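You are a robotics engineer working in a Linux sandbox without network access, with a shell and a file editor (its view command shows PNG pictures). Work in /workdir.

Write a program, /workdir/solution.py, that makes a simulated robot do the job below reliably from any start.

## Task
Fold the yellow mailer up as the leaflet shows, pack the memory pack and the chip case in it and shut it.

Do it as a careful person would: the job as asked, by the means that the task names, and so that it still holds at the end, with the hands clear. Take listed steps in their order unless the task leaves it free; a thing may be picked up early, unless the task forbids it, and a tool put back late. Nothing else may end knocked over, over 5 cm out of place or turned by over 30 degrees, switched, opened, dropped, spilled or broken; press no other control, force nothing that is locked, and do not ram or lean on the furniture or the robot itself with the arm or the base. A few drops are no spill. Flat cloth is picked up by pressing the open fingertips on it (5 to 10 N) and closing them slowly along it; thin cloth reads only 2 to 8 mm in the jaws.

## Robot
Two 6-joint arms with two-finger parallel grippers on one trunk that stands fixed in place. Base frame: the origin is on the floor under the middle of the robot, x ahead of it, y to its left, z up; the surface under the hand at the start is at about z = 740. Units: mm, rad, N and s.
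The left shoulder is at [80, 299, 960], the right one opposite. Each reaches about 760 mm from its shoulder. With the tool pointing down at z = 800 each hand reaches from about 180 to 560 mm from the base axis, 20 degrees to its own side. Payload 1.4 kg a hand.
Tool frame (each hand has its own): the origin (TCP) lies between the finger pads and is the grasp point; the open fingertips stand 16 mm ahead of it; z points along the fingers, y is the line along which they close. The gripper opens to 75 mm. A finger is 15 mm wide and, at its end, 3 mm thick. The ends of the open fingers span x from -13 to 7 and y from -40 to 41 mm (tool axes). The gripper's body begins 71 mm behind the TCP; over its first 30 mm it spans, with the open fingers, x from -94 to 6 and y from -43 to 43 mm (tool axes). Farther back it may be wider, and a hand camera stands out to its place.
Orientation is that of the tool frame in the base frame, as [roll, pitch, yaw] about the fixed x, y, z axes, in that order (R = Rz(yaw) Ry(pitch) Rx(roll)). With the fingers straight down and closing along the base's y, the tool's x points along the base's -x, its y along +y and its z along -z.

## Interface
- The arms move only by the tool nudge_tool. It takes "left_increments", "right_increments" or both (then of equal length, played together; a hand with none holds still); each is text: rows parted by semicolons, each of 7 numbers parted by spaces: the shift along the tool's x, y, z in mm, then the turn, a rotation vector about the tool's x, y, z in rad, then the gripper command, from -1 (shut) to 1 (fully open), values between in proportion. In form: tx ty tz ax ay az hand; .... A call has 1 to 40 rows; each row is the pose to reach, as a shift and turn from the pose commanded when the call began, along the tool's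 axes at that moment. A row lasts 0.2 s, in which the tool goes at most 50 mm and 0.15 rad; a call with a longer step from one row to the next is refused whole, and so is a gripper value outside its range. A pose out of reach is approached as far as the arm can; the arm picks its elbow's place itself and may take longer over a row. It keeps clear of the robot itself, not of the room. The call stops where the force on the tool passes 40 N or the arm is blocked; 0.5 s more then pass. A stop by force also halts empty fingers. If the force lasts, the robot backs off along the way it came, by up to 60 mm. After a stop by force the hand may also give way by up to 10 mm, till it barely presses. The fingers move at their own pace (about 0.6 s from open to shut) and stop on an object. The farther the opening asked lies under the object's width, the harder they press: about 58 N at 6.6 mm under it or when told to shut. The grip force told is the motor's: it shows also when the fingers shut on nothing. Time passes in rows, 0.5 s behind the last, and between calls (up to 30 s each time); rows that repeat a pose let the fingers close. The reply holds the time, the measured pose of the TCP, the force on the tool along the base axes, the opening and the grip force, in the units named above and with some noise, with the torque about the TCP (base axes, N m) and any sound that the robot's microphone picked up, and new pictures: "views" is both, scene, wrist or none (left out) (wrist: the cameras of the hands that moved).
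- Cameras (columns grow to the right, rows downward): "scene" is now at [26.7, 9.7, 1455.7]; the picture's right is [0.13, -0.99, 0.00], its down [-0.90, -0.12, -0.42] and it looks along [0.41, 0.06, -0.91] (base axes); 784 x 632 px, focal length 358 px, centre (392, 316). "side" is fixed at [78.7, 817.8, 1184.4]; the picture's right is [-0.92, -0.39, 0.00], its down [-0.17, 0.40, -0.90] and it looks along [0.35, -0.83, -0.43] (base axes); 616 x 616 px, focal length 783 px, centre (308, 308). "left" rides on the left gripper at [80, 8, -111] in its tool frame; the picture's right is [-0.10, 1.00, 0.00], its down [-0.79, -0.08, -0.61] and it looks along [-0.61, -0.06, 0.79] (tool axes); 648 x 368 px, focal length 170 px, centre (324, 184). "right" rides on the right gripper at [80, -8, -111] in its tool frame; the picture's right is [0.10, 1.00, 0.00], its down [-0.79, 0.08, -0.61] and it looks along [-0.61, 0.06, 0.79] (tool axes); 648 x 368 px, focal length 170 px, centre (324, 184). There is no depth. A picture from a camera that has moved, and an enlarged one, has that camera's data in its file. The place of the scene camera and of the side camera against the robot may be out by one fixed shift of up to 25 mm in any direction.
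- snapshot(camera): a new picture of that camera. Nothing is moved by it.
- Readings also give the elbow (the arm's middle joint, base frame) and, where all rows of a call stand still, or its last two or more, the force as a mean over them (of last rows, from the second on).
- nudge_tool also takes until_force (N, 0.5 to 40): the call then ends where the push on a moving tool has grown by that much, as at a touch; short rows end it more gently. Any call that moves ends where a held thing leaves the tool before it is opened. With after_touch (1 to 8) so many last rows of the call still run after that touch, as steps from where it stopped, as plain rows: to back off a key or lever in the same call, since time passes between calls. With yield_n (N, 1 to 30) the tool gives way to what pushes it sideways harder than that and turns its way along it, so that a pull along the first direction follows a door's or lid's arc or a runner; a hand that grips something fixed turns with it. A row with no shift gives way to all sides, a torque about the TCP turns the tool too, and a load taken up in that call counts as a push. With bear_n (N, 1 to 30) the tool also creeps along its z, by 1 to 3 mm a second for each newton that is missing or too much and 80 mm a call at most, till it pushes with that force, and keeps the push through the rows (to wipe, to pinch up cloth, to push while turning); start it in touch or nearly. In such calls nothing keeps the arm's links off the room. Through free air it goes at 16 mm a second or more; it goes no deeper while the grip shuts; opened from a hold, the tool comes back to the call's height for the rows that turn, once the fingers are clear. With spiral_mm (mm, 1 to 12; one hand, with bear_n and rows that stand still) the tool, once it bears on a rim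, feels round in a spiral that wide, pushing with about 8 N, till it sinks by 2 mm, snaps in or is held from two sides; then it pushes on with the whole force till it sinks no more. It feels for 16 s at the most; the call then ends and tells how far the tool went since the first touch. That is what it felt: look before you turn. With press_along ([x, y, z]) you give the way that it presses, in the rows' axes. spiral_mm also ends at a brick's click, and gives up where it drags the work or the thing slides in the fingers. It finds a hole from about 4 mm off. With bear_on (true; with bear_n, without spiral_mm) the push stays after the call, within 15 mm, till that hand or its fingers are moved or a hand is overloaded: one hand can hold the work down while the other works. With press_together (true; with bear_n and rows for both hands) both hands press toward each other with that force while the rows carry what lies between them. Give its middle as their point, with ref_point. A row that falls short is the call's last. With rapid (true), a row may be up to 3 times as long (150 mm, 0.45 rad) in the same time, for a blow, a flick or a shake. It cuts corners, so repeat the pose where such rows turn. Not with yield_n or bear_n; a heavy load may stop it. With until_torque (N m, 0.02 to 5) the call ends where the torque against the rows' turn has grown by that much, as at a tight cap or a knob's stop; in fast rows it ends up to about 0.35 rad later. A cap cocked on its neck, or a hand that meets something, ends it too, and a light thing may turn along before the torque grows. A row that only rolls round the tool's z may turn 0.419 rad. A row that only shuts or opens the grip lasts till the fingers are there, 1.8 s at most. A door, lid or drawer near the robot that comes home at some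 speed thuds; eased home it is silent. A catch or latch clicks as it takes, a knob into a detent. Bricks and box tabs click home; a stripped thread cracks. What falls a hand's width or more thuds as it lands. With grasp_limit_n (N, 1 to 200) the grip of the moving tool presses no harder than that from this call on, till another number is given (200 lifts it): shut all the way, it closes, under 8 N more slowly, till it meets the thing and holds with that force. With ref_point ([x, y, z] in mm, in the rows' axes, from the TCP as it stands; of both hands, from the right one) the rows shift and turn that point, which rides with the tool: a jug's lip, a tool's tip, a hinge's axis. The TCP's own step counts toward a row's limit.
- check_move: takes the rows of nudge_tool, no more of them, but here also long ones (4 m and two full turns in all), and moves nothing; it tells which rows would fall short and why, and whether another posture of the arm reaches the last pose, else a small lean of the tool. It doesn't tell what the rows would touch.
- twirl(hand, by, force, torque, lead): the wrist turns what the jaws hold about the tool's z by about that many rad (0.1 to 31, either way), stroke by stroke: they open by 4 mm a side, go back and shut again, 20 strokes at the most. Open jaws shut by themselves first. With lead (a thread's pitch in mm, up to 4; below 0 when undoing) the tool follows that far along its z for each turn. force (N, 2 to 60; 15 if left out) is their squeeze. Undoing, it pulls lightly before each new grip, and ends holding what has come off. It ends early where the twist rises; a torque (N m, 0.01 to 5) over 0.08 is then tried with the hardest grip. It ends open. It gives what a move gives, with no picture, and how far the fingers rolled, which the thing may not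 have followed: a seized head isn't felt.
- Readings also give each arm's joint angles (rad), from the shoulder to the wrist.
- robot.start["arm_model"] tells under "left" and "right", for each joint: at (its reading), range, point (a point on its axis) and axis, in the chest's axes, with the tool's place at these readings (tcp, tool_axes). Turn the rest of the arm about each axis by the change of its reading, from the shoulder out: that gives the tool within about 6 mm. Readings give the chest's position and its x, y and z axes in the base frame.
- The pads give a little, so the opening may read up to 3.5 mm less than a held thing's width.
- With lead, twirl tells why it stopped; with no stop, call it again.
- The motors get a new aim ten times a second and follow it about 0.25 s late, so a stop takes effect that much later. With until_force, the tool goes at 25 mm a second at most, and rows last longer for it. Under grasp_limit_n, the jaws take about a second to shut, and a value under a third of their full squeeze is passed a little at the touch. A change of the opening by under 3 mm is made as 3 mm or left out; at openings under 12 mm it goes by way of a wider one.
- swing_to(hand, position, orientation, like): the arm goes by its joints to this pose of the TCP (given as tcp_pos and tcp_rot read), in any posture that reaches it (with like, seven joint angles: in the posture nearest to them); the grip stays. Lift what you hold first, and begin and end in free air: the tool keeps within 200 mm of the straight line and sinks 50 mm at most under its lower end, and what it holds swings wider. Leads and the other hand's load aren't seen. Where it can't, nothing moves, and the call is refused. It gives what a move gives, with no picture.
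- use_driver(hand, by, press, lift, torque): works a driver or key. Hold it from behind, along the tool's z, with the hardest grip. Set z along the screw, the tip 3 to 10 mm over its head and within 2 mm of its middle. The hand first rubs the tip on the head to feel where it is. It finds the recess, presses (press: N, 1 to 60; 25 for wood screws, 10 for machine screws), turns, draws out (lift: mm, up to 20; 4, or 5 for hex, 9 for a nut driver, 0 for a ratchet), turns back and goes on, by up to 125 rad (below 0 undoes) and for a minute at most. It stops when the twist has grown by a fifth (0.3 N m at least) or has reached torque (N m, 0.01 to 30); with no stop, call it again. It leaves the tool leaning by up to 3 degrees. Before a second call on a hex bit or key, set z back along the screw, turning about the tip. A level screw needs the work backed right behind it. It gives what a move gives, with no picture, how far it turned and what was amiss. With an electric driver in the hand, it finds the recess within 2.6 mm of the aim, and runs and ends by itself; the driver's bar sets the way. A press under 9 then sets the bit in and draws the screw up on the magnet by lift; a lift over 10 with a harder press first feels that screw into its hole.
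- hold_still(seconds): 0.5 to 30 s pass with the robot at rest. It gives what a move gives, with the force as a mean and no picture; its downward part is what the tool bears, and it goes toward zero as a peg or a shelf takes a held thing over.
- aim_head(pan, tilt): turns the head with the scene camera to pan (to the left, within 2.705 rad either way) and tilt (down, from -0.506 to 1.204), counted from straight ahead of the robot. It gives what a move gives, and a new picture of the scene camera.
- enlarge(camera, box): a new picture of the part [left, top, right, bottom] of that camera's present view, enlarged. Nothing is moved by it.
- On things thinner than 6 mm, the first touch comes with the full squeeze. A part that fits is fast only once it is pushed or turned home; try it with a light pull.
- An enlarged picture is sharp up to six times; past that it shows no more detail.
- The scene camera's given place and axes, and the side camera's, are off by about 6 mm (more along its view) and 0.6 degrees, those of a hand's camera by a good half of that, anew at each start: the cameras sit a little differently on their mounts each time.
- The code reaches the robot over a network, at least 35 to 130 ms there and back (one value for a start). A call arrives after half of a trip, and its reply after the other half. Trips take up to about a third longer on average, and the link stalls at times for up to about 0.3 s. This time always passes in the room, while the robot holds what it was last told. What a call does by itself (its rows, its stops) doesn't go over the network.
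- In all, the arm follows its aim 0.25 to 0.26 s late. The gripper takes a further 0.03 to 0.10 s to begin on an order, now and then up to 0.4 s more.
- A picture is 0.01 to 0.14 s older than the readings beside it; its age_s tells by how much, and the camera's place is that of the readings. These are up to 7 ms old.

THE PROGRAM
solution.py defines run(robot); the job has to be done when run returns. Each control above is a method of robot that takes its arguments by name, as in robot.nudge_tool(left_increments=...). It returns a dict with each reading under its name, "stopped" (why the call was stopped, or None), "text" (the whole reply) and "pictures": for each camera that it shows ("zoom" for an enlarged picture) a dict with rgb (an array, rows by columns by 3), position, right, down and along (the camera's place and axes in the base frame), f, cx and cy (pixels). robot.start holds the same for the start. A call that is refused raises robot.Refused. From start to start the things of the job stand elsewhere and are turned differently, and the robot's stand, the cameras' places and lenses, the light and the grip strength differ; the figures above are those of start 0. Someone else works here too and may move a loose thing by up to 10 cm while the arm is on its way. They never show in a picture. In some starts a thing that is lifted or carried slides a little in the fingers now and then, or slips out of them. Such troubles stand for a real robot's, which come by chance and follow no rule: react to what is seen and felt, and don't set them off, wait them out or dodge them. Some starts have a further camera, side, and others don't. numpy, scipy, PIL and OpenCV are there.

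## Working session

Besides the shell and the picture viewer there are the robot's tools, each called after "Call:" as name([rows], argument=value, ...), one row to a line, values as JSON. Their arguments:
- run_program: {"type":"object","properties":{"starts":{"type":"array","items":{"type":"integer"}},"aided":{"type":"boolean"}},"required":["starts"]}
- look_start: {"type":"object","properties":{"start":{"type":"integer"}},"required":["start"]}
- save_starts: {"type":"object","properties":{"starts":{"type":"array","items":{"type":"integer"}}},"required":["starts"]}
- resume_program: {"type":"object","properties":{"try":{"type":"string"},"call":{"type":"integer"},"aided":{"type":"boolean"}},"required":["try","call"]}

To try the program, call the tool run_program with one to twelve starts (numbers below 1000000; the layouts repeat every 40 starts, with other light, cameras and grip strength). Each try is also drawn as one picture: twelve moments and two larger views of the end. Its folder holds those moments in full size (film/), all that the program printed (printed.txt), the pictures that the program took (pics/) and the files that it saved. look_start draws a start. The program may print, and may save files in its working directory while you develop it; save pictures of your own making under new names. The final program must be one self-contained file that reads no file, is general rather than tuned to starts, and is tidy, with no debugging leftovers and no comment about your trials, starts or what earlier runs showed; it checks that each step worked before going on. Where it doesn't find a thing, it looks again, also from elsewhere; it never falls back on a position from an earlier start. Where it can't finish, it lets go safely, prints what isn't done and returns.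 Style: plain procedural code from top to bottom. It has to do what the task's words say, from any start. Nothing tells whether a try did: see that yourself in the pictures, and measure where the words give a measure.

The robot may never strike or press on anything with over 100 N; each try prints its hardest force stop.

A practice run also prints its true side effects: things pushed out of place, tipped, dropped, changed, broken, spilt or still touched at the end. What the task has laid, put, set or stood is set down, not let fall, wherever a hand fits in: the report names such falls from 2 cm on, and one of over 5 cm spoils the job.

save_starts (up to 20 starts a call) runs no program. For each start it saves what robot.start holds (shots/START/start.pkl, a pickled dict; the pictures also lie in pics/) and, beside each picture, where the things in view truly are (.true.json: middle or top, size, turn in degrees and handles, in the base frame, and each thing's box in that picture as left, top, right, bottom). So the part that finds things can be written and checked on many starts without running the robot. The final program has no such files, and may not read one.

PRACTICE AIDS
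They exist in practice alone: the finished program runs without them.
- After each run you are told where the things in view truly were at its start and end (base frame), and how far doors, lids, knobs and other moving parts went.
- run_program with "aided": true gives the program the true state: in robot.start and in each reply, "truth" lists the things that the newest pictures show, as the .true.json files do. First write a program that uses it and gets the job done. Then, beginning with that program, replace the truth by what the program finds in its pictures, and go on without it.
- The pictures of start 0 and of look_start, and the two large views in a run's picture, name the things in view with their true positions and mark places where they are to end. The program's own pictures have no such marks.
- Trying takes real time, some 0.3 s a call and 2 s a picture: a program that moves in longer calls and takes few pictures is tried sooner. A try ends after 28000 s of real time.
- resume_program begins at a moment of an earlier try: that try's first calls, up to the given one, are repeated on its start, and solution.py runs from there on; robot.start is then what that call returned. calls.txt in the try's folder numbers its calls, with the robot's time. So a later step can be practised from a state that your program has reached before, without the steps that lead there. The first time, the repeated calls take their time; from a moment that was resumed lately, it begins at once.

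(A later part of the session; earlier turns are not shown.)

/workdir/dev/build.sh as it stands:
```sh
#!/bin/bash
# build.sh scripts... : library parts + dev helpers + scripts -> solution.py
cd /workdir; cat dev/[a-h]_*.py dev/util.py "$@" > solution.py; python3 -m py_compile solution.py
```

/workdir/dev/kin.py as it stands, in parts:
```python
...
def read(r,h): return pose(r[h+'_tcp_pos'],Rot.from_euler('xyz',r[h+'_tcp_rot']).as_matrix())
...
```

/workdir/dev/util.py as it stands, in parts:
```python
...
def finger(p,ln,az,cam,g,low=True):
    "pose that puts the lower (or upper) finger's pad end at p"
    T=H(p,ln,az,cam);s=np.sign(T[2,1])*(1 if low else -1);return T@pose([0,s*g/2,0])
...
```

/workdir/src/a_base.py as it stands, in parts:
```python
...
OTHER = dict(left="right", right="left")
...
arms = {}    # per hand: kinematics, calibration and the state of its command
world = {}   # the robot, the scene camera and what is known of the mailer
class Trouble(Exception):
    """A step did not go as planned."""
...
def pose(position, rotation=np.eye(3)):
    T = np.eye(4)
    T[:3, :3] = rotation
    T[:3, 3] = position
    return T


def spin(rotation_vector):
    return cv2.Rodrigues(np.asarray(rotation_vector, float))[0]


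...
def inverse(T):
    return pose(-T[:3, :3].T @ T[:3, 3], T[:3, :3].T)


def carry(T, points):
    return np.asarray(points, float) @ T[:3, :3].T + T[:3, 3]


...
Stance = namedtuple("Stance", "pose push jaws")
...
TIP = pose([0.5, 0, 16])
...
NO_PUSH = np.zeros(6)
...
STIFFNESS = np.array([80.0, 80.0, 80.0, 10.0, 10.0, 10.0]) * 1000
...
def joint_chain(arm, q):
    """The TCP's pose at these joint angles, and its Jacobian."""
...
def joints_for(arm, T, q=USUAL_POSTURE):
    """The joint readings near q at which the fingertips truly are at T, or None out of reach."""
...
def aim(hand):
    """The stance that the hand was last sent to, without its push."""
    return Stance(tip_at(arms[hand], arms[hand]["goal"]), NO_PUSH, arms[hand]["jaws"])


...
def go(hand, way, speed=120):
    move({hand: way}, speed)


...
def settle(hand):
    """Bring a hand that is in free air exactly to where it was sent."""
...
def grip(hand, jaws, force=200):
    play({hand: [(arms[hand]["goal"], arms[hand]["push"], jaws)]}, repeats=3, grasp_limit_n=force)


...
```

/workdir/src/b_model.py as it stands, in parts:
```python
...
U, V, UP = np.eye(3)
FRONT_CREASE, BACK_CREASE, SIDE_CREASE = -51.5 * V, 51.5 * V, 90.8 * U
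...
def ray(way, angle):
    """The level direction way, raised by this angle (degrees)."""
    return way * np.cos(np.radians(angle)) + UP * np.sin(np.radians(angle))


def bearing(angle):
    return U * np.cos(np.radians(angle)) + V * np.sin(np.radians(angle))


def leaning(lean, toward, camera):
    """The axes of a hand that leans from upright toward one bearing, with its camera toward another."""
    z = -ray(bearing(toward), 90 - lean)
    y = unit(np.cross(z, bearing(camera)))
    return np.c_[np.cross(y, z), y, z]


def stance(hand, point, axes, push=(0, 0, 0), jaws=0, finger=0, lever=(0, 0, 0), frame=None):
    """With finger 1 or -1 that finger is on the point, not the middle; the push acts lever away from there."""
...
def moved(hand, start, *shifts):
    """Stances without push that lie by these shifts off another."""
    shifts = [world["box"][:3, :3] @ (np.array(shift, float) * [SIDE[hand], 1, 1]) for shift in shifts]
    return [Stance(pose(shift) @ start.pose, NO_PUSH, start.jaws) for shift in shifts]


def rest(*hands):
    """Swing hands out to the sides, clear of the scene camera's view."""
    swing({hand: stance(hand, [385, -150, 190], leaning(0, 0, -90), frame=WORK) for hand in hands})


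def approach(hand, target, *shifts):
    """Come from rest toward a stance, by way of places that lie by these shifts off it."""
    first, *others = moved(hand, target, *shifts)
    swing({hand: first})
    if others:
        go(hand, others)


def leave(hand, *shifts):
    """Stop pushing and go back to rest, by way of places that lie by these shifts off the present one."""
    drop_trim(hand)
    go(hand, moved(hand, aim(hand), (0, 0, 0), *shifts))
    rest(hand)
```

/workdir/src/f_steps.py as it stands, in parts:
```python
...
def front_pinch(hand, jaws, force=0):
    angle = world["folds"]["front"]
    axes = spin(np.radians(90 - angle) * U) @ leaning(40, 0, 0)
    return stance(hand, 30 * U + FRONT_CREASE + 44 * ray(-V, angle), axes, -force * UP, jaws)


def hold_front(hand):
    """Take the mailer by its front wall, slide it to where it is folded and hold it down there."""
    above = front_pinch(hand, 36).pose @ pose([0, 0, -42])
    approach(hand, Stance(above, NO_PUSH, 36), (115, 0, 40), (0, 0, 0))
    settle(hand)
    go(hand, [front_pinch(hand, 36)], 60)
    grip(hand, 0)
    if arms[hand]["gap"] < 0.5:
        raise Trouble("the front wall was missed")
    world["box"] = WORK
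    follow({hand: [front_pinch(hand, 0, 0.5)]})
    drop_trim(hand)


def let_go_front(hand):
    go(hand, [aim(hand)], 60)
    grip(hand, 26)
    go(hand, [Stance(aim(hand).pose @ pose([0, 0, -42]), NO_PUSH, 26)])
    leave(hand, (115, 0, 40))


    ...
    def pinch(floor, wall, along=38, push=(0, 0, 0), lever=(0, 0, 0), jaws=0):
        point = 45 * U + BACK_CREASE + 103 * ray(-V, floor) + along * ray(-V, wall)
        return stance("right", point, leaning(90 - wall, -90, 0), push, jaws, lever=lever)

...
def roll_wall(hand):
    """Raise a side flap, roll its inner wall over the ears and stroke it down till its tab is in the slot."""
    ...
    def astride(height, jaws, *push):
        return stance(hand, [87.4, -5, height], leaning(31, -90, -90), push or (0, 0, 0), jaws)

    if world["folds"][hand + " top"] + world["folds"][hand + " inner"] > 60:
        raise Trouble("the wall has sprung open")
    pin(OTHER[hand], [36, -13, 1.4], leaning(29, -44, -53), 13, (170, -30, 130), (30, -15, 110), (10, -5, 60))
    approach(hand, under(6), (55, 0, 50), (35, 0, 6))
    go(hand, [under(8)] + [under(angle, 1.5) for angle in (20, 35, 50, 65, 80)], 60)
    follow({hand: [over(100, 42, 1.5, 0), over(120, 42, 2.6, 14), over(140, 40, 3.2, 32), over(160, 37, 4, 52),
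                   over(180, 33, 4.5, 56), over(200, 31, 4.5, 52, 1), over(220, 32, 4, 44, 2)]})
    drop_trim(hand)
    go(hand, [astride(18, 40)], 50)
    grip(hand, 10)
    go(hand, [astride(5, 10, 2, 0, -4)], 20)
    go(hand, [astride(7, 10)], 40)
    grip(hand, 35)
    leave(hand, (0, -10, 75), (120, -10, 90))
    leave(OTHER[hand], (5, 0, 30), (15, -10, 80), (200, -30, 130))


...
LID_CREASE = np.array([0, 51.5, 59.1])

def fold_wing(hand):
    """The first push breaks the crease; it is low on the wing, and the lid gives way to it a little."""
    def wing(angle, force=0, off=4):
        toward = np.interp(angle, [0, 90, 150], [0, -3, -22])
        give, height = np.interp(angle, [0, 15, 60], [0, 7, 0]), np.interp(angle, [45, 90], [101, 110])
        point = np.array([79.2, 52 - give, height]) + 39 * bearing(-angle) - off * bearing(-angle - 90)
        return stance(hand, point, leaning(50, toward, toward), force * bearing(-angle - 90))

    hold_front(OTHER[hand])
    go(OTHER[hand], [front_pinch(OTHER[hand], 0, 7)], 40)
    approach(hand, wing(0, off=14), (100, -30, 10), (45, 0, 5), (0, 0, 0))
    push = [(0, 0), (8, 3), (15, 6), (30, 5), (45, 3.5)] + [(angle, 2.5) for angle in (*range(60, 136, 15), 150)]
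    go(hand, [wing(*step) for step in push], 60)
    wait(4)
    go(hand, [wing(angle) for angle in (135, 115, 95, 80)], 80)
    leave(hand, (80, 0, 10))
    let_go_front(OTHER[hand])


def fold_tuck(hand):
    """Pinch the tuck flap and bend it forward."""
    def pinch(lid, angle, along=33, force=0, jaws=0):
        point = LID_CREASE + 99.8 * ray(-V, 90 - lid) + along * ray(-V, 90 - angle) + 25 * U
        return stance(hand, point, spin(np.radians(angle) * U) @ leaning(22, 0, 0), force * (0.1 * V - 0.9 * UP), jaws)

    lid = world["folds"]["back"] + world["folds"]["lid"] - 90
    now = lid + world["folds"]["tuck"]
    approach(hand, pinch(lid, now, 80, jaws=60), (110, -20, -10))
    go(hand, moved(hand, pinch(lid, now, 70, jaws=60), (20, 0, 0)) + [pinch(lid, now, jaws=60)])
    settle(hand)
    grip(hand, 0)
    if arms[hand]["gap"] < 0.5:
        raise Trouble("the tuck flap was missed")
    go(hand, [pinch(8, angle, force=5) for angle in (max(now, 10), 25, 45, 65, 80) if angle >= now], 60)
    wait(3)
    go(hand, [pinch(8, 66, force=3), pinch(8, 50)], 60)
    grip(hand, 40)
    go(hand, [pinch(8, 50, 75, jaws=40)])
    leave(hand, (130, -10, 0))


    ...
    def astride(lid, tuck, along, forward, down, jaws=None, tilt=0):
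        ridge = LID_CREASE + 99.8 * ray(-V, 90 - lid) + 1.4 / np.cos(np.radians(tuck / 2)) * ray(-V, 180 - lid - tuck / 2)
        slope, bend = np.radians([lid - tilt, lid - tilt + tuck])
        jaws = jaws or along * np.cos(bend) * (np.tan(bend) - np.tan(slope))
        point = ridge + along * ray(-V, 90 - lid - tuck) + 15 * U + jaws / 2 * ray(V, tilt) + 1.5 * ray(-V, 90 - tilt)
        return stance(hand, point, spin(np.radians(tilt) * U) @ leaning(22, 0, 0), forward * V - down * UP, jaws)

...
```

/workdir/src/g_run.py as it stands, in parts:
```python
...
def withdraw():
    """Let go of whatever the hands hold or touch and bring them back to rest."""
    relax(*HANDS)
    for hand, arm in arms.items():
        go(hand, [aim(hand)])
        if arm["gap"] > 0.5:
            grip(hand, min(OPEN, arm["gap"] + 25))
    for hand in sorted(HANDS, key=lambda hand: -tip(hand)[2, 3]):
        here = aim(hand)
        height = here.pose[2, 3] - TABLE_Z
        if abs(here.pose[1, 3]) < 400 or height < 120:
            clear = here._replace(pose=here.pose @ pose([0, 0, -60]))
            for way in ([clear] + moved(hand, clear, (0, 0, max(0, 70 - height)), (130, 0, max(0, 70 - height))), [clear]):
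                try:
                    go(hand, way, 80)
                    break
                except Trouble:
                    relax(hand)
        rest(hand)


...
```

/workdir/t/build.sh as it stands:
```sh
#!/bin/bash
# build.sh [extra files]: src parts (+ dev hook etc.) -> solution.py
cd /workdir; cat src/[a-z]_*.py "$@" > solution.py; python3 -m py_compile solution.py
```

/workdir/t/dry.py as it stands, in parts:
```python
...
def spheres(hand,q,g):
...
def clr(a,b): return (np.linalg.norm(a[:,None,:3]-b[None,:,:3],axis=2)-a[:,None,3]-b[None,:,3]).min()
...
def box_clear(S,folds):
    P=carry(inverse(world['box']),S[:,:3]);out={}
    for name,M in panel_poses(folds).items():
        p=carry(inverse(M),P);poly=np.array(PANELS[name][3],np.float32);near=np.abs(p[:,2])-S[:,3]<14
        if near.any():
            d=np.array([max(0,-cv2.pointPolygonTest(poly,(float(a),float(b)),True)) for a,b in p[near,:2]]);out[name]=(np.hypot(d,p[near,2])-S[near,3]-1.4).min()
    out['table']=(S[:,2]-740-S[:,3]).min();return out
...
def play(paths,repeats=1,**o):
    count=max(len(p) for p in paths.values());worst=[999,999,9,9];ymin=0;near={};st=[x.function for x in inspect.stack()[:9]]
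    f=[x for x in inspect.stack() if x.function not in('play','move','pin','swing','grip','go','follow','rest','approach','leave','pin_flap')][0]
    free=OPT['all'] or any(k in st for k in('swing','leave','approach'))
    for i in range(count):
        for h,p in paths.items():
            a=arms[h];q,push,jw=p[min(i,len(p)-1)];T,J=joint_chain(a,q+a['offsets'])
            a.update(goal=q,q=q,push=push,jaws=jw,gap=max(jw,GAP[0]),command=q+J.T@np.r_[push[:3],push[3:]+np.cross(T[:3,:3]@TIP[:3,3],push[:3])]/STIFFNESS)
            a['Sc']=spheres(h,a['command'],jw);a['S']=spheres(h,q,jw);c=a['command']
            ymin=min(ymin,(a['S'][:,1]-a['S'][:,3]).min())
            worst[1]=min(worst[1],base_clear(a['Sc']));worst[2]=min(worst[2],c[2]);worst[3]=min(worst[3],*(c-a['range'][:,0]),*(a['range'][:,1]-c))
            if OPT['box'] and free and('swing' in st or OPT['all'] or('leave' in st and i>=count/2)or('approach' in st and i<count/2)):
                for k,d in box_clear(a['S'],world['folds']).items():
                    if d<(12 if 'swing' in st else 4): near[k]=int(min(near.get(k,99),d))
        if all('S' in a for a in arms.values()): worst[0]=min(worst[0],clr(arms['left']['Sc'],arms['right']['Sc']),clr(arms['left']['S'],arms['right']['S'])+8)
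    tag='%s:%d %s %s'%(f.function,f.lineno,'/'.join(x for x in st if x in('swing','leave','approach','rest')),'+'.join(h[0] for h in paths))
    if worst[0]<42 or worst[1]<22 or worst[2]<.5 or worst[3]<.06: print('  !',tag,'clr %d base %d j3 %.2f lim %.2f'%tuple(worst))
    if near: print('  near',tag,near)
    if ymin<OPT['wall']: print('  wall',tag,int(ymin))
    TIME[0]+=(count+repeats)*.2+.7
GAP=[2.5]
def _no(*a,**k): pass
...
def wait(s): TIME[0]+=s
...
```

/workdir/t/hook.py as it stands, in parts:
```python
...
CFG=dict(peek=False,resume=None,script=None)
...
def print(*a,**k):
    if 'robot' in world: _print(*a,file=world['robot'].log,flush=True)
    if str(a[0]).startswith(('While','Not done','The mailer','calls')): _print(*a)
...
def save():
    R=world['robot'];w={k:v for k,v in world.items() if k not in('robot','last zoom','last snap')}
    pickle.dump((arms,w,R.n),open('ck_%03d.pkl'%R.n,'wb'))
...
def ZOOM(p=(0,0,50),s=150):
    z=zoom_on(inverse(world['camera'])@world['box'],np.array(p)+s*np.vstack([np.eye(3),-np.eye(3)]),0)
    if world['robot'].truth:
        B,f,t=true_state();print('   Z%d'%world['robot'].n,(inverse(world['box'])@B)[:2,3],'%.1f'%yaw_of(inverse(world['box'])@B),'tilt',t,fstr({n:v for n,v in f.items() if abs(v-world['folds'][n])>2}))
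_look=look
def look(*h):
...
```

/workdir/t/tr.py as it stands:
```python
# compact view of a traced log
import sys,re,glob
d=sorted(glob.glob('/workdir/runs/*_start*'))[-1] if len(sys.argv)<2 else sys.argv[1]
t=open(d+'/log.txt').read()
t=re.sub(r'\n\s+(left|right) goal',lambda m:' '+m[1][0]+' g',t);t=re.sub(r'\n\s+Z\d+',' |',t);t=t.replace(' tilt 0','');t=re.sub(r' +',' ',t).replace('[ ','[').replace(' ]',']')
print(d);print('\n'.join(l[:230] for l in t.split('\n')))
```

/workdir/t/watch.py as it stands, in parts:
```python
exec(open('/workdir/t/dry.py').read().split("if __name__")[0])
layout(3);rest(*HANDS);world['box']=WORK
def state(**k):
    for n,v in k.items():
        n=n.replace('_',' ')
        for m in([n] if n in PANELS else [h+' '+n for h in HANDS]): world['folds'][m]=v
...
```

```bash
cd /workdir && python3 - <<'E'
s=open('src/f_steps.py').read()
a=s.index("def fold_wing(hand):");b=s.index("def fold_tuck(hand):")
s=s[:a]+'''def fold_wing(hand):
    """Pinch a wing of the lid and turn it forward, then push it on far inward with the outer finger."""
    def wing(angle, jaws=0, finger=0, force=0):
        turn = min(angle, 100)
        inward = bearing(-angle - 90)
        point = LID_CREASE + [79.2, 0, 58] + 38 * bearing(-angle) - abs(finger) * (1.4 + (angle - turn) / 17) * inward
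        return stance(hand, point, leaning(40, -turn, -turn), force * inward, jaws, finger)

    now = max(0, world["folds"][hand + " wing"])
    hold_front(OTHER[hand])
    go(OTHER[hand], [front_pinch(OTHER[hand], 0, 7)], 40)
    approach(hand, drawn_back(wing(now, 44), 40), (90, -30, 10), (0, 0, 0))
    go(hand, [wing(now, 44)], 60)
    grip(hand, 0)
    if arms[hand]["gap"] < 0.5:
        raise Trouble("the wing was missed")
    go(hand, [wing(angle) for angle in range(10, 101, 15) if angle > now], 80)
    wait(1)
    go(hand, [wing(100, 30, -1, 2)], 20)
    go(hand, [wing(angle, 30, -1, force) for angle, force in ((115, 2.5), (130, 3), (142, 3.3), (152, 3.5))], 40)
    wait(4)
    go(hand, [wing(angle, 30, -1) for angle in (135, 115, 95, 80)] + [drawn_back(wing(80, 30, -1), 45)], 80)
    leave(hand, (100, 0, 0))
    let_go_front(OTHER[hand])


'''+s[b:]
s=s.replace('''    above = front_pinch(hand, 36).pose @ pose([0, 0, -42])
    approach(hand, Stance(above, NO_PUSH, 36), (115, 0, 40), (0, 0, 0))
''','''    approach(hand, drawn_back(front_pinch(hand, 36), 42), (115, 0, 40), (0, 0, 0))
''')
s=s.replace("    go(hand, [Stance(aim(hand).pose @ pose([0, 0, -42]), NO_PUSH, 26)])\n","    go(hand, [drawn_back(aim(hand), 42)])\n")
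s=s.replace("return stance(hand, 30 * U + FRONT_CREASE + 44","return stance(hand, 45 * U + FRONT_CREASE + 44")
open('src/f_steps.py','w').write(s)
s=open('src/b_model.py').read()
s=s.replace('''def rest(*hands):''','''def drawn_back(start, distance):
    """The stance without push that lies this far back along the fingers."""
    return Stance(start.pose @ pose([0, 0, -distance]), NO_PUSH, start.jaws)


def rest(*hands):''')
open('src/b_model.py','w').write(s)
s=open('src/g_run.py').read()
s=s.replace("clear = here._replace(pose=here.pose @ pose([0, 0, -60]))","clear = drawn_back(here, 60)")
s=s.replace("abs(here.pose[1, 3]) < 400","abs(here.pose[1, 3]) < 330")
open('src/g_run.py','w').write(s)
E
python3 t/watch.py "state(front=89,back=89,front_ear=90,back_ear=90,outer=90,top=90,inner=90);watch(['lid','tuck','top','table','left wing']);fold_wing('right')"
```

```text
  wall <module>:2 swing/rest l+r -595
hold_front:79 l clr 497 lim 0.39 base 120 {}
hold_front:79 l clr 391 lim 0.73 base 138 {}
hold_front:81 l clr 375 lim 0.77 base 130 {'left top': 13}
hold_front:82 l clr 375 lim 0.78 base 130 {'left top': 13}
hold_front:86 l clr 376 lim 0.78 base 129 {'left top': 13}
fold_wing:476 l clr 383 lim 0.76 base 114 {'left top': 13}
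fold_wing:477 r clr 247 lim 0.35 base 125 {}
fold_wing:477 r clr 172 lim 0.51 base 238 {}
fold_wing:478 r clr 139 lim 0.70 base 249 {}
fold_wing:479 r clr 149 lim 0.82 base 252 {}
fold_wing:482 r clr 52 lim 0.79 base 92 {'tuck': 12}
fold_wing:484 r clr 42 lim 0.99 base 94 {'tuck': 6}
fold_wing:485 r clr 29 lim 0.97 base 101 {'tuck': -3, 'lid': 9}
fold_wing:487 r clr 32 lim 0.87 base 92 {'tuck': 0}
fold_wing:488 r clr 81 lim 0.64 base 101 {}
fold_wing:488 r clr 199 lim 0.34 base 109 {}
let_go_front:91 l clr 375 lim 0.77 base 122 {'left top': 13}
let_go_front:92 l clr 375 lim 0.78 base 130 {'left top': 13}
let_go_front:93 l clr 382 lim 0.77 base 133 {'left top': 13}
let_go_front:94 l clr 391 lim 0.63 base 138 {}
let_go_front:94 l clr 513 lim 0.34 base 119 {}
```

```bash
cd /workdir && cat > /tmp/w.py <<'E'
state(front=89,back=89,front_ear=90,back_ear=90,outer=90,top=90,inner=90)
def S(h,st):
    a=arms[h];q=joints_for(a,st.pose)
    if q is None: return None,0
    T,J=joint_chain(a,q);c=q+J.T@np.r_[st.push[:3],st.push[3:]+np.cross(T[:3,:3]@TIP[:3,3],st.push[:3])]/STIFFNESS
    return (spheres(h,q,st.jaws),spheres(h,c,st.jaws)),min(*(c-a['range'][:,0]),*(a['range'][:,1]-c))
def wing(angle,T,L,jaws=30,finger=-1,force=3.5):
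    turn=min(angle,T);inward=bearing(-angle-90)
    point=LID_CREASE+[79.2,0,58]+38*bearing(-angle)-abs(finger)*(1.4+(angle-turn)/17)*inward
    return stance('right',point,leaning(L,-turn,-turn),force*inward,jaws,finger)
for hu,hl in((45,40),(45,50),(55,50)):
  l,ll=S('left',stance('left',hu*U+FRONT_CREASE+44*UP,leaning(hl,0,0),-7*UP))
  for T in(80,90,100):
    for L in(40,):
      for jw in (30,20):
        r,lr=S('right',wing(152,T,L,jw));a,b=l[1],r[1]
        D=np.linalg.norm(a[:,None,:3]-b[None,:,:3],axis=2)-a[:,None,3]-b[None,:,3];i,j=np.unravel_index(D.argmin(),D.shape);B=inverse(world['box'])
        print(hu,hl,T,L,jw,'clr %d %d'%(D.min(),clr(l[0],r[0])+8),i-len(a),j-len(b),carry(B,a[i,:3]),carry(B,b[j,:3]),{k:int(v) for k,v in box_clear(r[0],world['folds']).items() if k in('lid','tuck')},'%.2f %.2f'%(ll,lr))
E
python3 t/watch.py "$(cat /tmp/w.py)"
```

```text
  wall <module>:2 swing/rest l+r -595
45 40 80 40 30 clr 57 38 -19 -22 [-67.3 -59.9 173.8] [  1.7 -25.7 207. ] {'lid': 22, 'tuck': 0} 0.77 1.07
45 40 80 40 20 clr 62 42 -19 -22 [-67.3 -59.9 173.8] [  6.7 -24.6 207. ] {'lid': 22, 'tuck': 0} 0.77 1.05
45 40 90 40 30 clr 49 32 -12 -26 [-98.5  -5.2 219.2] [ -9.1  -4.5 219.7] {'lid': 22, 'tuck': 0} 0.77 1.06
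45 40 90 40 20 clr 54 35 -12 -26 [-98.5  -5.2 219.2] [ -4.   -4.3 219.8] {'lid': 22, 'tuck': 0} 0.77 1.06
45 40 100 40 30 clr 31 29 -41 -18 [-56.5 -94.4 149. ] [   0.1 -107.5  169.2] {'lid': 9, 'tuck': -3} 0.77 0.97
45 40 100 40 20 clr 36 33 -41 -18 [-56.5 -94.4 149. ] [   5.  -108.2  169.2] {'lid': 11, 'tuck': -2} 0.77 0.97
45 50 80 40 30 clr 74 51 -111 -112 [-55.4 -51.7 134.2] [  5.8  -3.2 184.2] {'lid': 22, 'tuck': 0} 0.67 1.07
45 50 80 40 20 clr 77 55 -111 -22 [-55.4 -51.7 134.2] [  6.7 -24.6 207. ] {'lid': 22, 'tuck': 0} 0.67 1.05
45 50 90 40 30 clr 68 44 -65 -18 [-48.5 -70.4 129.1] [  27.9 -111.9  168.9] {'lid': 22, 'tuck': 0} 0.67 1.06
45 50 90 40 20 clr 72 47 -65 -18 [-48.5 -70.4 129.1] [  32.8 -111.7  168.9] {'lid': 22, 'tuck': 0} 0.67 1.06
45 50 100 40 30 clr 46 40 -65 -18 [-48.5 -70.4 129.1] [   0.1 -107.5  169.2] {'lid': 9, 'tuck': -3} 0.67 0.97
45 50 100 40 20 clr 49 43 -65 -18 [-48.5 -70.4 129.1] [   5.  -108.2  169.2] {'lid': 11, 'tuck': -2} 0.67 0.97
55 50 80 40 30 clr 79 59 -111 -22 [-64.8 -51.5 135. ] [  1.7 -25.7 207. ] {'lid': 22, 'tuck': 0} 0.66 1.07
55 50 80 40 20 clr 83 63 -111 -22 [-64.8 -51.5 135. ] [  6.7 -24.6 207. ] {'lid': 22, 'tuck': 0} 0.66 1.05
55 50 90 40 30 clr 74 51 -111 -22 [-64.8 -51.5 135. ] [-10.1 -17.8 206.9] {'lid': 22, 'tuck': 0} 0.66 1.06
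55 50 90 40 20 clr 78 55 -111 -22 [-64.8 -51.5 135. ] [ -5.  -17.6 207. ] {'lid': 22, 'tuck': 0} 0.66 1.06
55 50 100 40 30 clr 52 47 -65 -18 [-58.  -70.2 129.9] [   0.1 -107.5  169.2] {'lid': 9, 'tuck': -3} 0.66 0.97
55 50 100 40 20 clr 56 50 -65 -18 [-58.  -70.2 129.9] [   5.  -108.2  169.2] {'lid': 11, 'tuck': -2} 0.66 0.97
```

```bash
cd /workdir && python3 - <<'E'
s=open('src/f_steps.py').read()
s=s.replace('''    axes = spin(np.radians(90 - angle) * U) @ leaning(40, 0, 0)
    return stance(hand, 45 * U + FRONT_CREASE + 44 * ray(-V, angle)''','''    axes = spin(np.radians(90 - angle) * U) @ leaning(50, 0, 0)
    return stance(hand, 44 * U + FRONT_CREASE + 45 * ray(-V, angle)''')
s=s.replace("turn = min(angle, 100)","turn = min(angle, 88)").replace("[79.2, 0, 58]","[79.2, 0, 61]")
s=s.replace('''    go(hand, [wing(angle) for angle in range(10, 101, 15) if angle > now], 80)
    wait(1)
    go(hand, [wing(100, 30, -1, 2)], 20)
    go(hand, [wing(angle, 30, -1, force) for angle, force in ((115, 2.5), (130, 3), (142, 3.3), (152, 3.5))], 40)
    wait(4)
    go(hand, [wing(angle, 30, -1) for angle in (135, 115, 95, 80)] + [drawn_back(wing(80, 30, -1), 45)], 80)
''','''    go(hand, [wing(angle) for angle in range(13, 89, 15) if angle > now], 80)
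    wait(1)
    go(hand, [wing(88, 24, -1, 1.5)], 20)
    go(hand, [wing(angle, 24, -1, force) for angle, force in ((102, 2), (115, 2.5), (130, 3), (142, 3.3), (152, 3.5))], 40)
    wait(4)
    go(hand, [wing(angle, 24, -1) for angle in (135, 115, 95, 80)] + [drawn_back(wing(80, 24, -1), 45)], 80)
''')
open('src/f_steps.py','w').write(s)
E
python3 t/watch.py "state(front=89,back=89,front_ear=90,back_ear=90,outer=90,top=90,inner=90);watch(['lid','tuck','top','table','left wing']);fold_wing('right')" | sed -n '4,16p'
cat > /tmp/c.py <<'E'
def _s():
    fold_wing('right');look('lid','right wing');CFG['split']=[];fold_wing('left');look('lid','left wing')
CFG.update(resume='093_start6/ck_323.pkl',script=_s,trace=['fold_wing'],split=['fold_wing'],zoom=((0,30,90),130))
E
python3 - <<'E'
s=open('/workdir/t/hook.py').read()
s=s.replace("for n,v in f.items() if abs(v-world['folds'][n])>2}))","for n,v in f.items() if abs(v-world['folds'][n])>2 and(not CFG.get('only') or any(k in n for k in CFG['only']))}))")
open('/workdir/t/hook.py','w').write(s)
E
echo "CFG['only']=['wing','lid','tuck']" >> /tmp/c.py; t/build.sh t/hook.py /tmp/c.py
```

```text
hold_front:81 l clr 391 lim 0.66 base 129 {'left top': 8}
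hold_front:82 l clr 390 lim 0.67 base 129 {'left top': 8}
hold_front:86 l clr 392 lim 0.67 base 128 {'left top': 8}
fold_wing:476 l clr 398 lim 0.65 base 113 {'left top': 8}
fold_wing:477 r clr 262 lim 0.35 base 126 {}
fold_wing:477 r clr 188 lim 0.49 base 238 {}
fold_wing:478 r clr 152 lim 0.69 base 250 {}
fold_wing:479 r clr 162 lim 0.81 base 253 {}
fold_wing:482 r clr 84 lim 0.79 base 94 {}
fold_wing:484 r clr 74 lim 0.93 base 94 {'tuck': 13}
fold_wing:485 r clr 48 lim 0.97 base 97 {'tuck': 3}
fold_wing:487 r clr 52 lim 0.87 base 93 {'tuck': 8}
fold_wing:488 r clr 104 lim 0.64 base 104 {}
```

Call:
resume_program(try="093_start6", call=323, aided=true)

```text
start 6: the program ran to its end; ended at 911 s after 104 calls; force stops 0; side effects: none; picture: runs/095_start6/film.png
truly, at the start (base frame, mm): yellow mailer middle [474.0, 45.0, 741.0], turned -85.0 degrees; memory pack middle [464.0, 347.0, 748.0], turned 24.0 degrees; yellow mailer inside top [478.0, 45.0, 743.0], turned -85.0 degrees; chip case middle [543.0, -303.0, 748.0], turned -2.0 degrees; yellow mailer left front ear middle [386.0, 148.0, 741.0], turned to -0.0 degrees (shut 90.0, open 0.0); yellow mailer left wall top middle [462.0, 198.0, 741.0], turned to -0.0 degrees (shut 90.0, open 0.0); yellow mailer left outer wall middle [464.0, 165.0, 741.0], turned to -0.0 degrees (shut 90.0, open 0.0); yellow mailer right front ear middle [403.0, -71.0, 741.0], turned to -0.0 degrees (shut 90.0, open 0.0); yellow mailer left inner wall middle [459.0, 230.0, 741.0], turned to -0.0 degrees (shut 90.0, open 0.0); yellow mailer front wall middle [394.0, 38.0, 741.0], turned to 0.0 degrees (shut 90.0, open 0.0); yellow mailer right wall top middle [486.0, -108.0, 741.0], turned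 to -0.0 degrees (shut 90.0, open 0.0); yellow mailer right outer wall middle [484.0, -75.0, 741.0], turned to -0.0 degrees (shut 90.0, open 0.0); yellow mailer right inner wall middle [489.0, -140.0, 741.0], turned to -0.0 degrees (shut 90.0, open 0.0); yellow mailer left back ear middle [545.0, 161.0, 741.0], turned to 0.0 degrees (shut 90.0, open 0.0); yellow mailer back wall middle [555.0, 51.0, 741.0], turned to -0.0 degrees (shut 90.0, open 0.0); yellow mailer right back ear middle [562.0, -58.0, 741.0], turned to 0.0 degrees (shut 90.0, open 0.0)
truly, at the end (base frame, mm): yellow mailer middle [382.0, 2.0, 741.0], turned -91.0 degrees; memory pack middle [390.0, -2.0, 751.0], turned -91.0 degrees; yellow mailer inside top [386.0, 2.0, 743.0], turned -91.0 degrees; chip case middle [388.0, 4.0, 767.0], turned -1.0 degrees; yellow mailer right wall top middle [380.0, -85.0, 800.0], turned to 92.3 degrees (shut 90.0, open 0.0); yellow mailer left wall top middle [384.0, 90.0, 800.0], turned to 93.5 degrees (shut 90.0, open 0.0); yellow mailer right front ear middle [351.0, -85.0, 770.0], turned to 89.4 degrees (shut 90.0, open 0.0); yellow mailer right lid wing middle [413.0, -78.0, 851.0], turned to 90.0 degrees (shut 90.0, open 0.0); yellow mailer left front ear middle [354.0, 90.0, 770.0], turned to 89.4 degrees (shut 90.0, open 0.0); yellow mailer left lid wing middle [416.0, 81.0, 851.0], turned to 89.3 degrees (shut 90.0, open 0.0); yellow mailer right outer wall middle [380.0, -89.0, 771.0], turned to 89.5 degrees (shut 90.0, open 0.0); yellow mailer left outer wall middle [384.0, 93.0, 771.0], turned to 89.5 degrees (shut 90.0, open 0.0); yellow mailer right inner wall middle [380.0, -82.0, 772.0], turned to 87.0 degrees (shut 90.0, open 0.0); yellow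 mailer left inner wall middle [384.0, 86.0, 771.0], turned to 85.7 degrees (shut 90.0, open 0.0); yellow mailer right back ear middle [410.0, -86.0, 770.0], turned to 89.4 degrees (shut 90.0, open 0.0); yellow mailer front wall middle [330.0, 3.0, 771.0], turned to 89.0 degrees (shut 90.0, open 0.0)
truly, parts that move: yellow mailer left front ear turns from 90 (shut) to 0 (open) degrees: -0 at the start, -0 to 89.4 on the way, 89.4 at the end; yellow mailer left wall top turns from 90 (shut) to 0 (open) degrees: -0 at the start, -0 to 93.8 on the way, 93.5 at the end; yellow mailer left outer wall turns from 90 (shut) to 0 (open) degrees: -0 at the start, -0 to 89.5 on the way, 89.5 at the end; yellow mailer right front ear turns from 90 (shut) to 0 (open) degrees: -0 at the start, -0 to 89.4 on the way, 89.4 at the end; yellow mailer left inner wall turns from 90 (shut) to 0 (open) degrees: -0 at the start, -0 to 85.7 on the way, 85.7 at the end; yellow mailer front wall turns from 90 (shut) to 0 (open) degrees: 0 at the start, 0 to 89.6 on the way, 89 at the end; yellow mailer right wall top turns from 90 (shut) to 0 (open) degrees: -0 at the start, -0 to 92.6 on the way, 92.3 at the end; yellow mailer right outer wall turns from 90 (shut) to 0 (open) degrees: -0 at the start, -0 to 89.5 on the way, 89.5 at the end
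calls 427 clock 911.3 clicks 2
```

```bash
cd /workdir && python3 t/tr.py | grep -v -E "hold_front|let_go" | sed -E 's/ F \[[^]]*\]//; s/fold_wing://'
```

```text
/workdir/runs/095_start6
T333 1349 l g [-44. -53. 45.] is [-43.4 -52.2 43.2] gap 2.6 | [1.9 0.7] 0.3 
T335 1350 r g [232.8 18.4 160.7] is [234.5 17.9 161.4] gap 44.2 | [1.5 0.7] 0.5 
T337 1350 r g [142.8 48.4 150.7] is [141.4 43.7 150.6] gap 44.2 | [1.6 0.7] 0.4 
T339 1351 r g [117.2 49.6 120.1] is [118. 46.9 117.9] gap 44.2 | [1.5 0.5] 0.2 
T341 1352 r g [117.2 49.6 120.1] is [117.9 49.5 117.7] gap 2.0 | [1.3 0.5] 0.2 
T343 1355 r g [116.2 43. 120.1] is [117.9 41.6 119.1] gap 2.0 | [1.9 -0.3] -0.1 tilt 1 rw=13
T345 1355 r g [112.8 33.7 120.1] is [114.4 31.8 118.8] gap 2.0 | [1.9 -0.5] -0.6 tilt 1 rw=27
T347 1355 r g [107. 25.6 120.1] is [108.6 24.6 118.8] gap 2.0 | [1.7 -0.5] -0.5 rw=43
T349 1355 r g [99.3 19.3 120.1] is [100.7 17.9 118.8] gap 2.0 | [1.5 -0.3] -0.2 rw=58
T351 1355 r g [90.3 15.2 120.1] is [91.2 13.7 118.4] gap 2.0 | [1.5 -0.3] -0.2 rw=73
T353 1355 r g [80.5 13.5 120.1] is [80.9 12.2 118.6] gap 2.0 | [1.5 -0.3] -0.2 rw=88
T356 1357 r g [69.9 13.1 120.1] is [69.6 11.4 119.3] gap 24.1 | [1.2 -0.3] -0.1 rw=88
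T358 1358 r g [61.5 13.4 120.1] is [61.6 12.3 119.] gap 24.1 | [1. -0.1] -0.1 rw=101
T360 1358 r g [53.9 15.4 120.1] is [52.8 16.5 119.7] gap 24.1 | [0.9 0.2] 0.1 li=-2 rw=116
T362 1358 r g [45.7 19.5 120.1] is [43.1 23.9 121.9] gap 24.1 | [0.9 0.2] 0.1 li=-3 rw=134
T364 1358 r g [40.1 24.1 120.1] is [37.8 29.3 123.4] gap 24.1 | [0.9 0.6] 0.2 li=-4 rw=143
T366 1358 r g [36.1 28.7 120.1] is [31.1 36.2 126.7] gap 24.1 | [0.9 0.6] 0.2 li=-5 rw=154
T369 1360 r g [43.3 21.3 120.1] is [43.3 23.2 118.] gap 24.1 | [0.7 0.4] 0.2 li=-2 rw=132
T371 1360 r g [53.9 15.4 120.1] is [54.3 15.7 117.9] gap 24.1 | [0.7 0.4] 0.2 rw=114
T373 1360 r g [65.7 13.1 120.1] is [66.8 10.3 117.9] gap 24.1 | [0.7 0.4] 0.2 rw=95
T375 1360 r g [75.4 12.2 120.1] is [75.2 10.1 117.9] gap 24.1 | [0.7 0.4] 0.2 rw=90
T377 1360 r g [80.4 -16.2 154.6] is [80.4 -14.9 157.2] gap 24.1 | [0.9 0.6] 0.2 rw=90
T379 1361 r g [180.4 -16.2 154.6] is [181.7 -16.8 155.5] gap 24.1 | [0.9 0.6] 0.2 rw=90
T381 1361 r g [385. -150. 190.] is [386. -148.9 192.2] gap 0.0 | [0.7 0.5] 0.1 rw=90
L388 844s [pack the chip case] [381.8 -0.2] -90.1 moved [0.3 1.8] -0.1 fr=88 ba=89 lfe=92 lbe=94 lo=90 lt=82 li=97 rfe=89 rbe=92 rw=90 ro=90 rt=87 ri=93 
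T398 1349 r g [44. -52.9 45.] is [48.4 -50.8 43.8] gap 2.3 | [1. 3.7] -0.8 tilt 1 
T400 1350 l g [-232.9 21.1 160.7] is [-233.5 20.3 160.] gap 43.6 | [1. 3.7] -0.8 tilt 1 
T402 1350 l g [-142.9 51.1 150.7] is [-141.9 50.1 150.] gap 43.6 | [1. 3.7] -0.8 tilt 1 
T404 1351 l g [-117.2 51.2 120.1] is [-118.8 50.4 119.4] gap 43.6 | [0.9 3.7] -0.9 tilt 1 
T406 1352 l g [-117.2 51.2 120.1] is [-118.6 54.3 118.4] gap 2.0 | [0.9 3.7] -0.9 tilt 1 
T408 1355 l g [-80.5 13.5 120.1] is [-79.1 13.3 119.1] gap 2.0 | [0.9 3.7] -0.8 tilt 1 lw=88
T411 1357 l g [-69.9 13.1 120.1] is [-70.1 11.1 119.1] gap 23.8 | [0.9 3.7] -0.8 tilt 1 lw=86
T413 1358 l g [-36.1 28.7 120.1] is [-28.7 38.7 127.8] gap 23.8 | [1. 3.7] -0.8 li=-5 lw=154
T416 1360 l g [-80.4 -16.2 154.6] is [-79.1 -16.5 155.5] gap 23.8 | [1. 3.5] -1.1 lw=89
T418 1361 l g [-180.4 -16.2 154.6] is [-178.4 -17. 155.1] gap 23.8 | [1. 3.5] -1.1 lw=89
T420 1361 l g [-385. -150. 190.] is [-385.1 -150.5 190.8] gap 0.0 | [1. 3.5] -1.1 lw=89
L427 911s [pack the chip case] [384.8 -0.2] -90.9 moved [0.3 4.8] -0.9 fr=88 ba=89 tu=3 lfe=92 lbe=94 lw=92 lo=90 lt=82 li=97 rfe=89 rbe=92 rw=90 ro=90 rt=87 ri=93 
calls 427 clock 911.3 clicks 2
```

```bash
cd /workdir; python3 - <<'E'
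s=open('src/f_steps.py').read()
s=s.replace("((102, 2), (115, 2.5), (130, 3), (142, 3.3), (152, 3.5))","((102, 1.8), (120, 2.2), (137, 2.7), (152, 3.2))")
s=s.replace('''    approach(hand, pinch(lid, now, 80, jaws=60), (110, -20, -10))
    go(hand, moved(hand, pinch(lid, now, 70, jaws=60), (20, 0, 0)) + [pinch(lid, now, jaws=60)])
    settle(hand)
''','''    approach(hand, pinch(lid, now, jaws=60), (170, -20, 0), (110, 0, 0), (0, 0, 0))
    settle(hand)
''')
s=s.replace('''    now = lid + world["folds"]["tuck"]
''','''    now = max(0, lid + world["folds"]["tuck"])
''')
open('src/f_steps.py','w').write(s)
s=open('t/dry.py').read()
s=s.replace("worst[2]<.5 or worst[3]<.06","worst[2]<OPT.get('j3',.5) or worst[3]<OPT.get('lim',.06)")
s=s.replace("worst[3]=min(worst[3],*(c-a['range'][:,0]),*(a['range'][:,1]-c))","m=np.minimum(c-a['range'][:,0],a['range'][:,1]-c);JW[0]=m.argmin() if m.min()<worst[3] else JW[0];worst[3]=min(worst[3],m.min())")
s=s.replace("'clr %d base %d j3 %.2f lim %.2f'%tuple(worst))","'clr %d base %d j3 %.2f lim %.2f'%tuple(worst),'j%d'%(JW[0]+1))").replace("GAP=[2.5]","GAP=[2.5];JW=[0]")
open('t/dry.py','w').write(s)
E
python3 t/dry.py "OPT.update(wall=-470,lim=.22,j3=.7);layout(12);get_ready();fold_tray();fill_and_shut();print(TIME)"
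```

```text
  ! get_ready:59 swing/rest l+r clr 211 base 119 j3 1.56 lim 0.08 j4
  parked memory pack [405. 370.]
  drag -> [386.   0.] -48 [(-50, 135), (185, 0)] xmax 620
  ! start_walls:147  r clr 145 base 49 j3 2.16 lim 0.13 j3
  ! fold_front_ear:248  r clr 190 base 74 j3 2.25 lim 0.22 j3
  ! fold_front_ear:248  l clr 190 base 74 j3 2.25 lim 0.22 j3
  ! roll_wall:324  l clr 41 base 35 j3 2.24 lim 0.82 j3
  ! roll_wall:324  r clr 41 base 35 j3 2.24 lim 0.82 j3
[732.8999999999999]
```

```bash
cd /workdir && cat > /tmp/c.py <<'E'
def _s():
    roll_wall('right');look('front','back','right outer','right top','right inner')
CFG.update(resume='093_start10/ck_315.pkl',script=_s,trace=['roll_wall'],split=['roll_wall'],zoom=((70,0,40),100),only=['right outer','right top','right inner','front','back'])
E
t/build.sh t/hook.py /tmp/c.py
```

```text
(no output)
```

Call:
resume_program(try="093_start10", call=315, aided=true)

```text
start 10: the program ran to its end; ended at 844 s after 56 calls; force stops 0; side effects: none; picture: runs/096_start10/film.png
truly, at the start (base frame, mm): yellow mailer middle [461.0, 134.0, 741.0], turned -105.0 degrees; memory pack middle [483.0, 416.0, 748.0], turned 131.0 degrees; yellow mailer inside top [464.0, 133.0, 743.0], turned -105.0 degrees; chip case middle [545.0, -285.0, 748.0], turned 33.0 degrees; yellow mailer front wall middle [382.0, 155.0, 741.0], turned to 0.0 degrees (shut 90.0, open 0.0); yellow mailer left front ear middle [411.0, 261.0, 741.0], turned to -0.0 degrees (shut 90.0, open 0.0); yellow mailer right front ear middle [356.0, 48.0, 741.0], turned to -0.0 degrees (shut 90.0, open 0.0); yellow mailer left outer wall middle [491.0, 251.0, 741.0], turned to -0.0 degrees (shut 90.0, open 0.0); yellow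 mailer right outer wall middle [430.0, 18.0, 741.0], turned to -0.0 degrees (shut 90.0, open 0.0); yellow mailer left wall top middle [499.0, 283.0, 741.0], turned to -0.0 degrees (shut 90.0, open 0.0); yellow mailer right wall top middle [422.0, -14.0, 741.0], turned to -0.0 degrees (shut 90.0, open 0.0); yellow mailer left inner wall middle [507.0, 314.0, 741.0], turned to -0.0 degrees (shut 90.0, open 0.0); yellow mailer right inner wall middle [414.0, -45.0, 741.0], turned to -0.0 degrees (shut 90.0, open 0.0); yellow mailer back wall middle [539.0, 114.0, 741.0], turned to -0.0 degrees (shut 90.0, open 0.0); yellow mailer left back ear middle [565.0, 221.0, 741.0], turned to 0.0 degrees (shut 90.0, open 0.0); yellow mailer right back ear middle [510.0, 8.0, 741.0], turned to 0.0 degrees (shut 90.0, open 0.0)
truly, at the end (base frame, mm): yellow mailer middle [375.0, 0.0, 741.0], turned -90.0 degrees; memory pack middle [483.0, 416.0, 748.0], turned 131.0 degrees; yellow mailer inside top [379.0, 0.0, 743.0], turned -90.0 degrees; chip case middle [402.0, -366.0, 748.0], turned 0.0 degrees; yellow mailer right lid wing middle [429.0, -101.0, 851.0], turned to 0.3 degrees (shut 90.0, open 0.0); yellow mailer left lid wing middle [429.0, 101.0, 851.0], turned to 0.2 degrees (shut 90.0, open 0.0); yellow mailer right wall top middle [375.0, -87.0, 801.0], turned to 77.4 degrees (shut 90.0, open 0.0); yellow mailer left wall top middle [375.0, 88.0, 800.0], turned to 94.7 degrees (shut 90.0, open 0.0); yellow mailer right front ear middle [346.0, -87.0, 770.0], turned to 89.5 degrees (shut 90.0, open 0.0); yellow mailer left front ear middle [345.0, 88.0, 770.0], turned to 89.4 degrees (shut 90.0, open 0.0); yellow mailer right outer wall middle [375.0, -91.0, 771.0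], turned to 89.6 degrees (shut 90.0, open 0.0); yellow mailer left outer wall middle [375.0, 91.0, 771.0], turned to 89.5 degrees (shut 90.0, open 0.0); yellow mailer right inner wall middle [375.0, -84.0, 773.0], turned to 101.7 degrees (shut 90.0, open 0.0); yellow mailer left inner wall middle [375.0, 84.0, 771.0], turned to 84.6 degrees (shut 90.0, open 0.0); yellow mailer right back ear middle [405.0, -87.0, 770.0], turned to 89.5 degrees (shut 90.0, open 0.0); yellow mailer left back ear middle [405.0, 88.0, 770.0], turned to 89.4 degrees (shut 90.0, open 0.0)
truly, parts that move: yellow mailer front wall turns from 90 (shut) to 0 (open) degrees: 0 at the start, -4.2 to 147.6 on the way, 88.7 at the end; yellow mailer left front ear turns from 90 (shut) to 0 (open) degrees: -0 at the start, -25.1 to 157.3 on the way, 89.4 at the end; yellow mailer right front ear turns from 90 (shut) to 0 (open) degrees: -0 at the start, -25.1 to 153.7 on the way, 89.5 at the end; yellow mailer left outer wall turns from 90 (shut) to 0 (open) degrees: -0 at the start, -0.1 to 90.4 on the way, 89.5 at the end; yellow mailer right outer wall turns from 90 (shut) to 0 (open) degrees: -0 at the start, -0.1 to 90.4 on the way, 89.6 at the end; yellow mailer left wall top turns from 90 (shut) to 0 (open) degrees: -0 at the start, -0 to 94.9 on the way, 94.7 at the end; yellow mailer right wall top turns from 90 (shut) to 0 (open) degrees: -0 at the start, -0.1 to 93.6 on the way, 77.4 at the end; yellow mailer left inner wall turns from 90 (shut) to 0 (open) degrees: -0 at the start, -0.1 to 109.8 on the way, 84.6 at the end
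calls 371 clock 843.1 clicks 1
```

```bash
cd /workdir && python3 t/tr.py | sed -E 's/ F \[[^]]*\]//; s/roll_wall://; s/ [lr][fb]e=[0-9]+//g'
```

```text
/workdir/runs/096_start10
T316 1194 l g [-206. -43. 131.4] is [-204.7 -44.3 130.9] gap 0.0 | [-0.2 -2.1] -0.1 ba=88 ro=6 rt=8
T318 1194 l g [-36. -13. 10.4] is [-38.8 -15.4 8.3] gap 0.0 | [-1.1 -4.2] -0.2 ba=88 ro=6 rt=8
T320 1194 l g [-36. -13. 1.4] is [-37.6 -17.4 2.3] gap 0.0 | [-1.1 -4.2] -0.2 ba=88 ro=6 rt=8
T322 1195 r g [253.7 -12. 56.3] is [253. -14.6 52.] gap 0.0 | [-1.2 -4.1] -0.1 ba=88 ro=5 rt=8
T324 1195 r g [233.7 -12. 12.3] is [233.4 -15.4 9.] gap 0.0 | [-1.1 -4.2] -0.2 ba=88 ro=6 rt=8
T326 1196 r g [198.4 -12. 10.1] is [199.4 -14. 8.7] gap 0.0 | [-1.1 -4.2] -0.2 ba=88 ro=6 rt=8
T328 1196 r g [194. -12. 32.2] is [191.7 -11.8 36.9] gap 0.0 | [-1.1 -4.] -0.0 ba=88 ro=14 rt=14 ri=5
T330 1196 r g [182.1 -12. 57.9] is [179.7 -11.3 62.3] gap 0.0 | [-1.1 -4.] -0.0 ba=88 ro=25 ri=8
T332 1196 r g [164.1 -12. 79.5] is [162. -11.8 83.] gap 0.0 | [-0.9 -4.] -0.0 ba=88 ro=39 ri=8
T334 1196 r g [141. -12. 95.8] is [137.7 -13.2 100.2] gap 0.0 | [-0.9 -4.] -0.0 ba=88 ro=55 ri=8
T336 1196 r g [114.5 -12. 105.5] is [110.8 -12.6 109.6] gap 0.0 | [-0.9 -4.] -0.0 ba=88 ro=70 ri=7
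T338 1197 r g [87.3 -14. 101.6] is [82.4 -14.8 102.6] gap 0.0 | [-0.9 -3.8] -0.0 ba=88 ro=88 rt=14 ri=5
T340 1197 r g [77.8 -14.8 95.5] is [74.9 -16.6 96.1] gap 13.6 | [-0.9 -3.8] -0.0 ba=88 ro=90 rt=22 ri=11
T342 1197 r g [75.4 -15.5 84.3] is [70.3 -15.4 86.6] gap 32.2 | [-0.9 -3.8] -0.0 ba=88 ro=90 rt=41 ri=12
T344 1197 r g [80. -15.6 72.2] is [80.9 -15.5 69.8] gap 52.1 | [-0.9 -3.7] -0.0 ba=88 ro=88 rt=66 ri=11
T346 1197 r g [82.5 -14.9 62.4] is [90.2 -15.2 59.9] gap 55.2 | [-0.9 -3.6] -0.2 ba=89 ro=79 rt=94 ri=11
T348 1197 r g [82.9 -14. 51.9] is [90. -14.4 55.8] gap 52.1 | [-0.9 -3.6] -0.2 ba=89 ro=80 rt=79 ri=35
T350 1197 r g [82.3 -14. 41.2] is [95.1 -20.8 28.8] gap 44.3 | [-0.7 -3.6] -0.1 ba=89 ro=89 rt=85 ri=78
T352 1200 r g [87.4 -5. 18.] is [80.5 -6.1 19.8] gap 40.0 | [-0.5 -3.6] -0.1 ba=89 ro=88 rt=83 ri=70
 call 354 ['roll_wall', 'grip'] ['stopped in row 2 (right hand): the held thing left the tool; the commanded pose is now the measured one']
T355 1201 r g [87.4 -5. 18.] is [86.6 -4.7 19.2] gap 10.5 | [-0.7 -3.6] -0.1 ba=88 ro=90 rt=69 ri=109
T357 1202 r g [87.4 -5. 5.] is [88.6 -7.3 3.1] gap 9.6 | [-0.5 -3.6] -0.1 ba=88 ro=90 rt=78 ri=102
T359 1203 r g [87.4 -5. 7.] is [87.3 -6.2 5.1] gap 9.6 | [-0.5 -3.6] -0.1 ba=88 ro=90 rt=78 ri=102
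T361 1204 r g [87.4 -5. 7.] is [86.8 -6.7 4.6] gap 34.7 | [-0.5 -3.6] -0.1 ba=88 ro=90 rt=77 ri=102
T363 1205 r g [207.4 -15. 97.] is [208. -13.9 97.2] gap 34.7 | [-0.4 -3.] 0.1 ba=89 ro=90 rt=77 ri=102
T365 1205 r g [381.7 -153.3 190.] is [382.1 -151.7 190.9] gap 0.0 | [-0.3 -3.2] -0.2 ba=89 ro=90 rt=77 ri=102
T367 1206 l g [-236. -43. 131.4] is [-236.2 -42.3 130.6] gap 0.0 | [-0.2 -3.1] -0.1 ba=89 ro=90 rt=77 ri=102
T369 1206 l g [-388.3 -146.6 190.] is [-388. -147.9 189.1] gap 0.0 | [-0.4 -3.4] -0.2 ba=89 ro=90 rt=77 ri=102
L371 843s [latch the left side wall] [378.8 -1.2] -89.4 moved [-0.8 -1.2] 0.1 fr=88 ba=86 li=6 tu=-4 lo=90 lt=83 li=89 rw=2 ro=90 rt=88 ri=92 
calls 371 clock 843.1 clicks 1
```

```bash
cd /workdir && python3 - <<'E'
s=open('src/f_steps.py').read()
s=s.replace('''    go(hand, [astride(18, 40)], 50)
    grip(hand, 10)
    go(hand, [astride(5, 10, 2, 0, -4)], 20)
    go(hand, [astride(7, 10)], 40)
    grip(hand, 35)
''','''    go(hand, [astride(20, 40)], 50)
    grip(hand, 0, force=8)
    go(hand, [astride(16, 0, 0, 0, -8), astride(8, 0, 0, 0, -12)], 20)
    go(hand, [astride(8, 0)], 40)
    grip(hand, 35)
''')
open('src/f_steps.py','w').write(s)
E
cat > /tmp/c.py <<'E'
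_dt=drop_trim
def drop_trim(h):
    _dt(h)
    if traceback.extract_stack()[-2].name=='roll_wall': CFG.update(trace=['roll_wall'],split=['roll_wall']);save()
def _s():
    roll_wall('right');look('front','back','right outer','right top','right inner')
CFG.update(resume='093_start10/ck_315.pkl',script=_s,zoom=((70,0,40),100),only=['right outer','right top','right inner'])
E
t/build.sh t/hook.py /tmp/c.py
```

```text
(no output)
```

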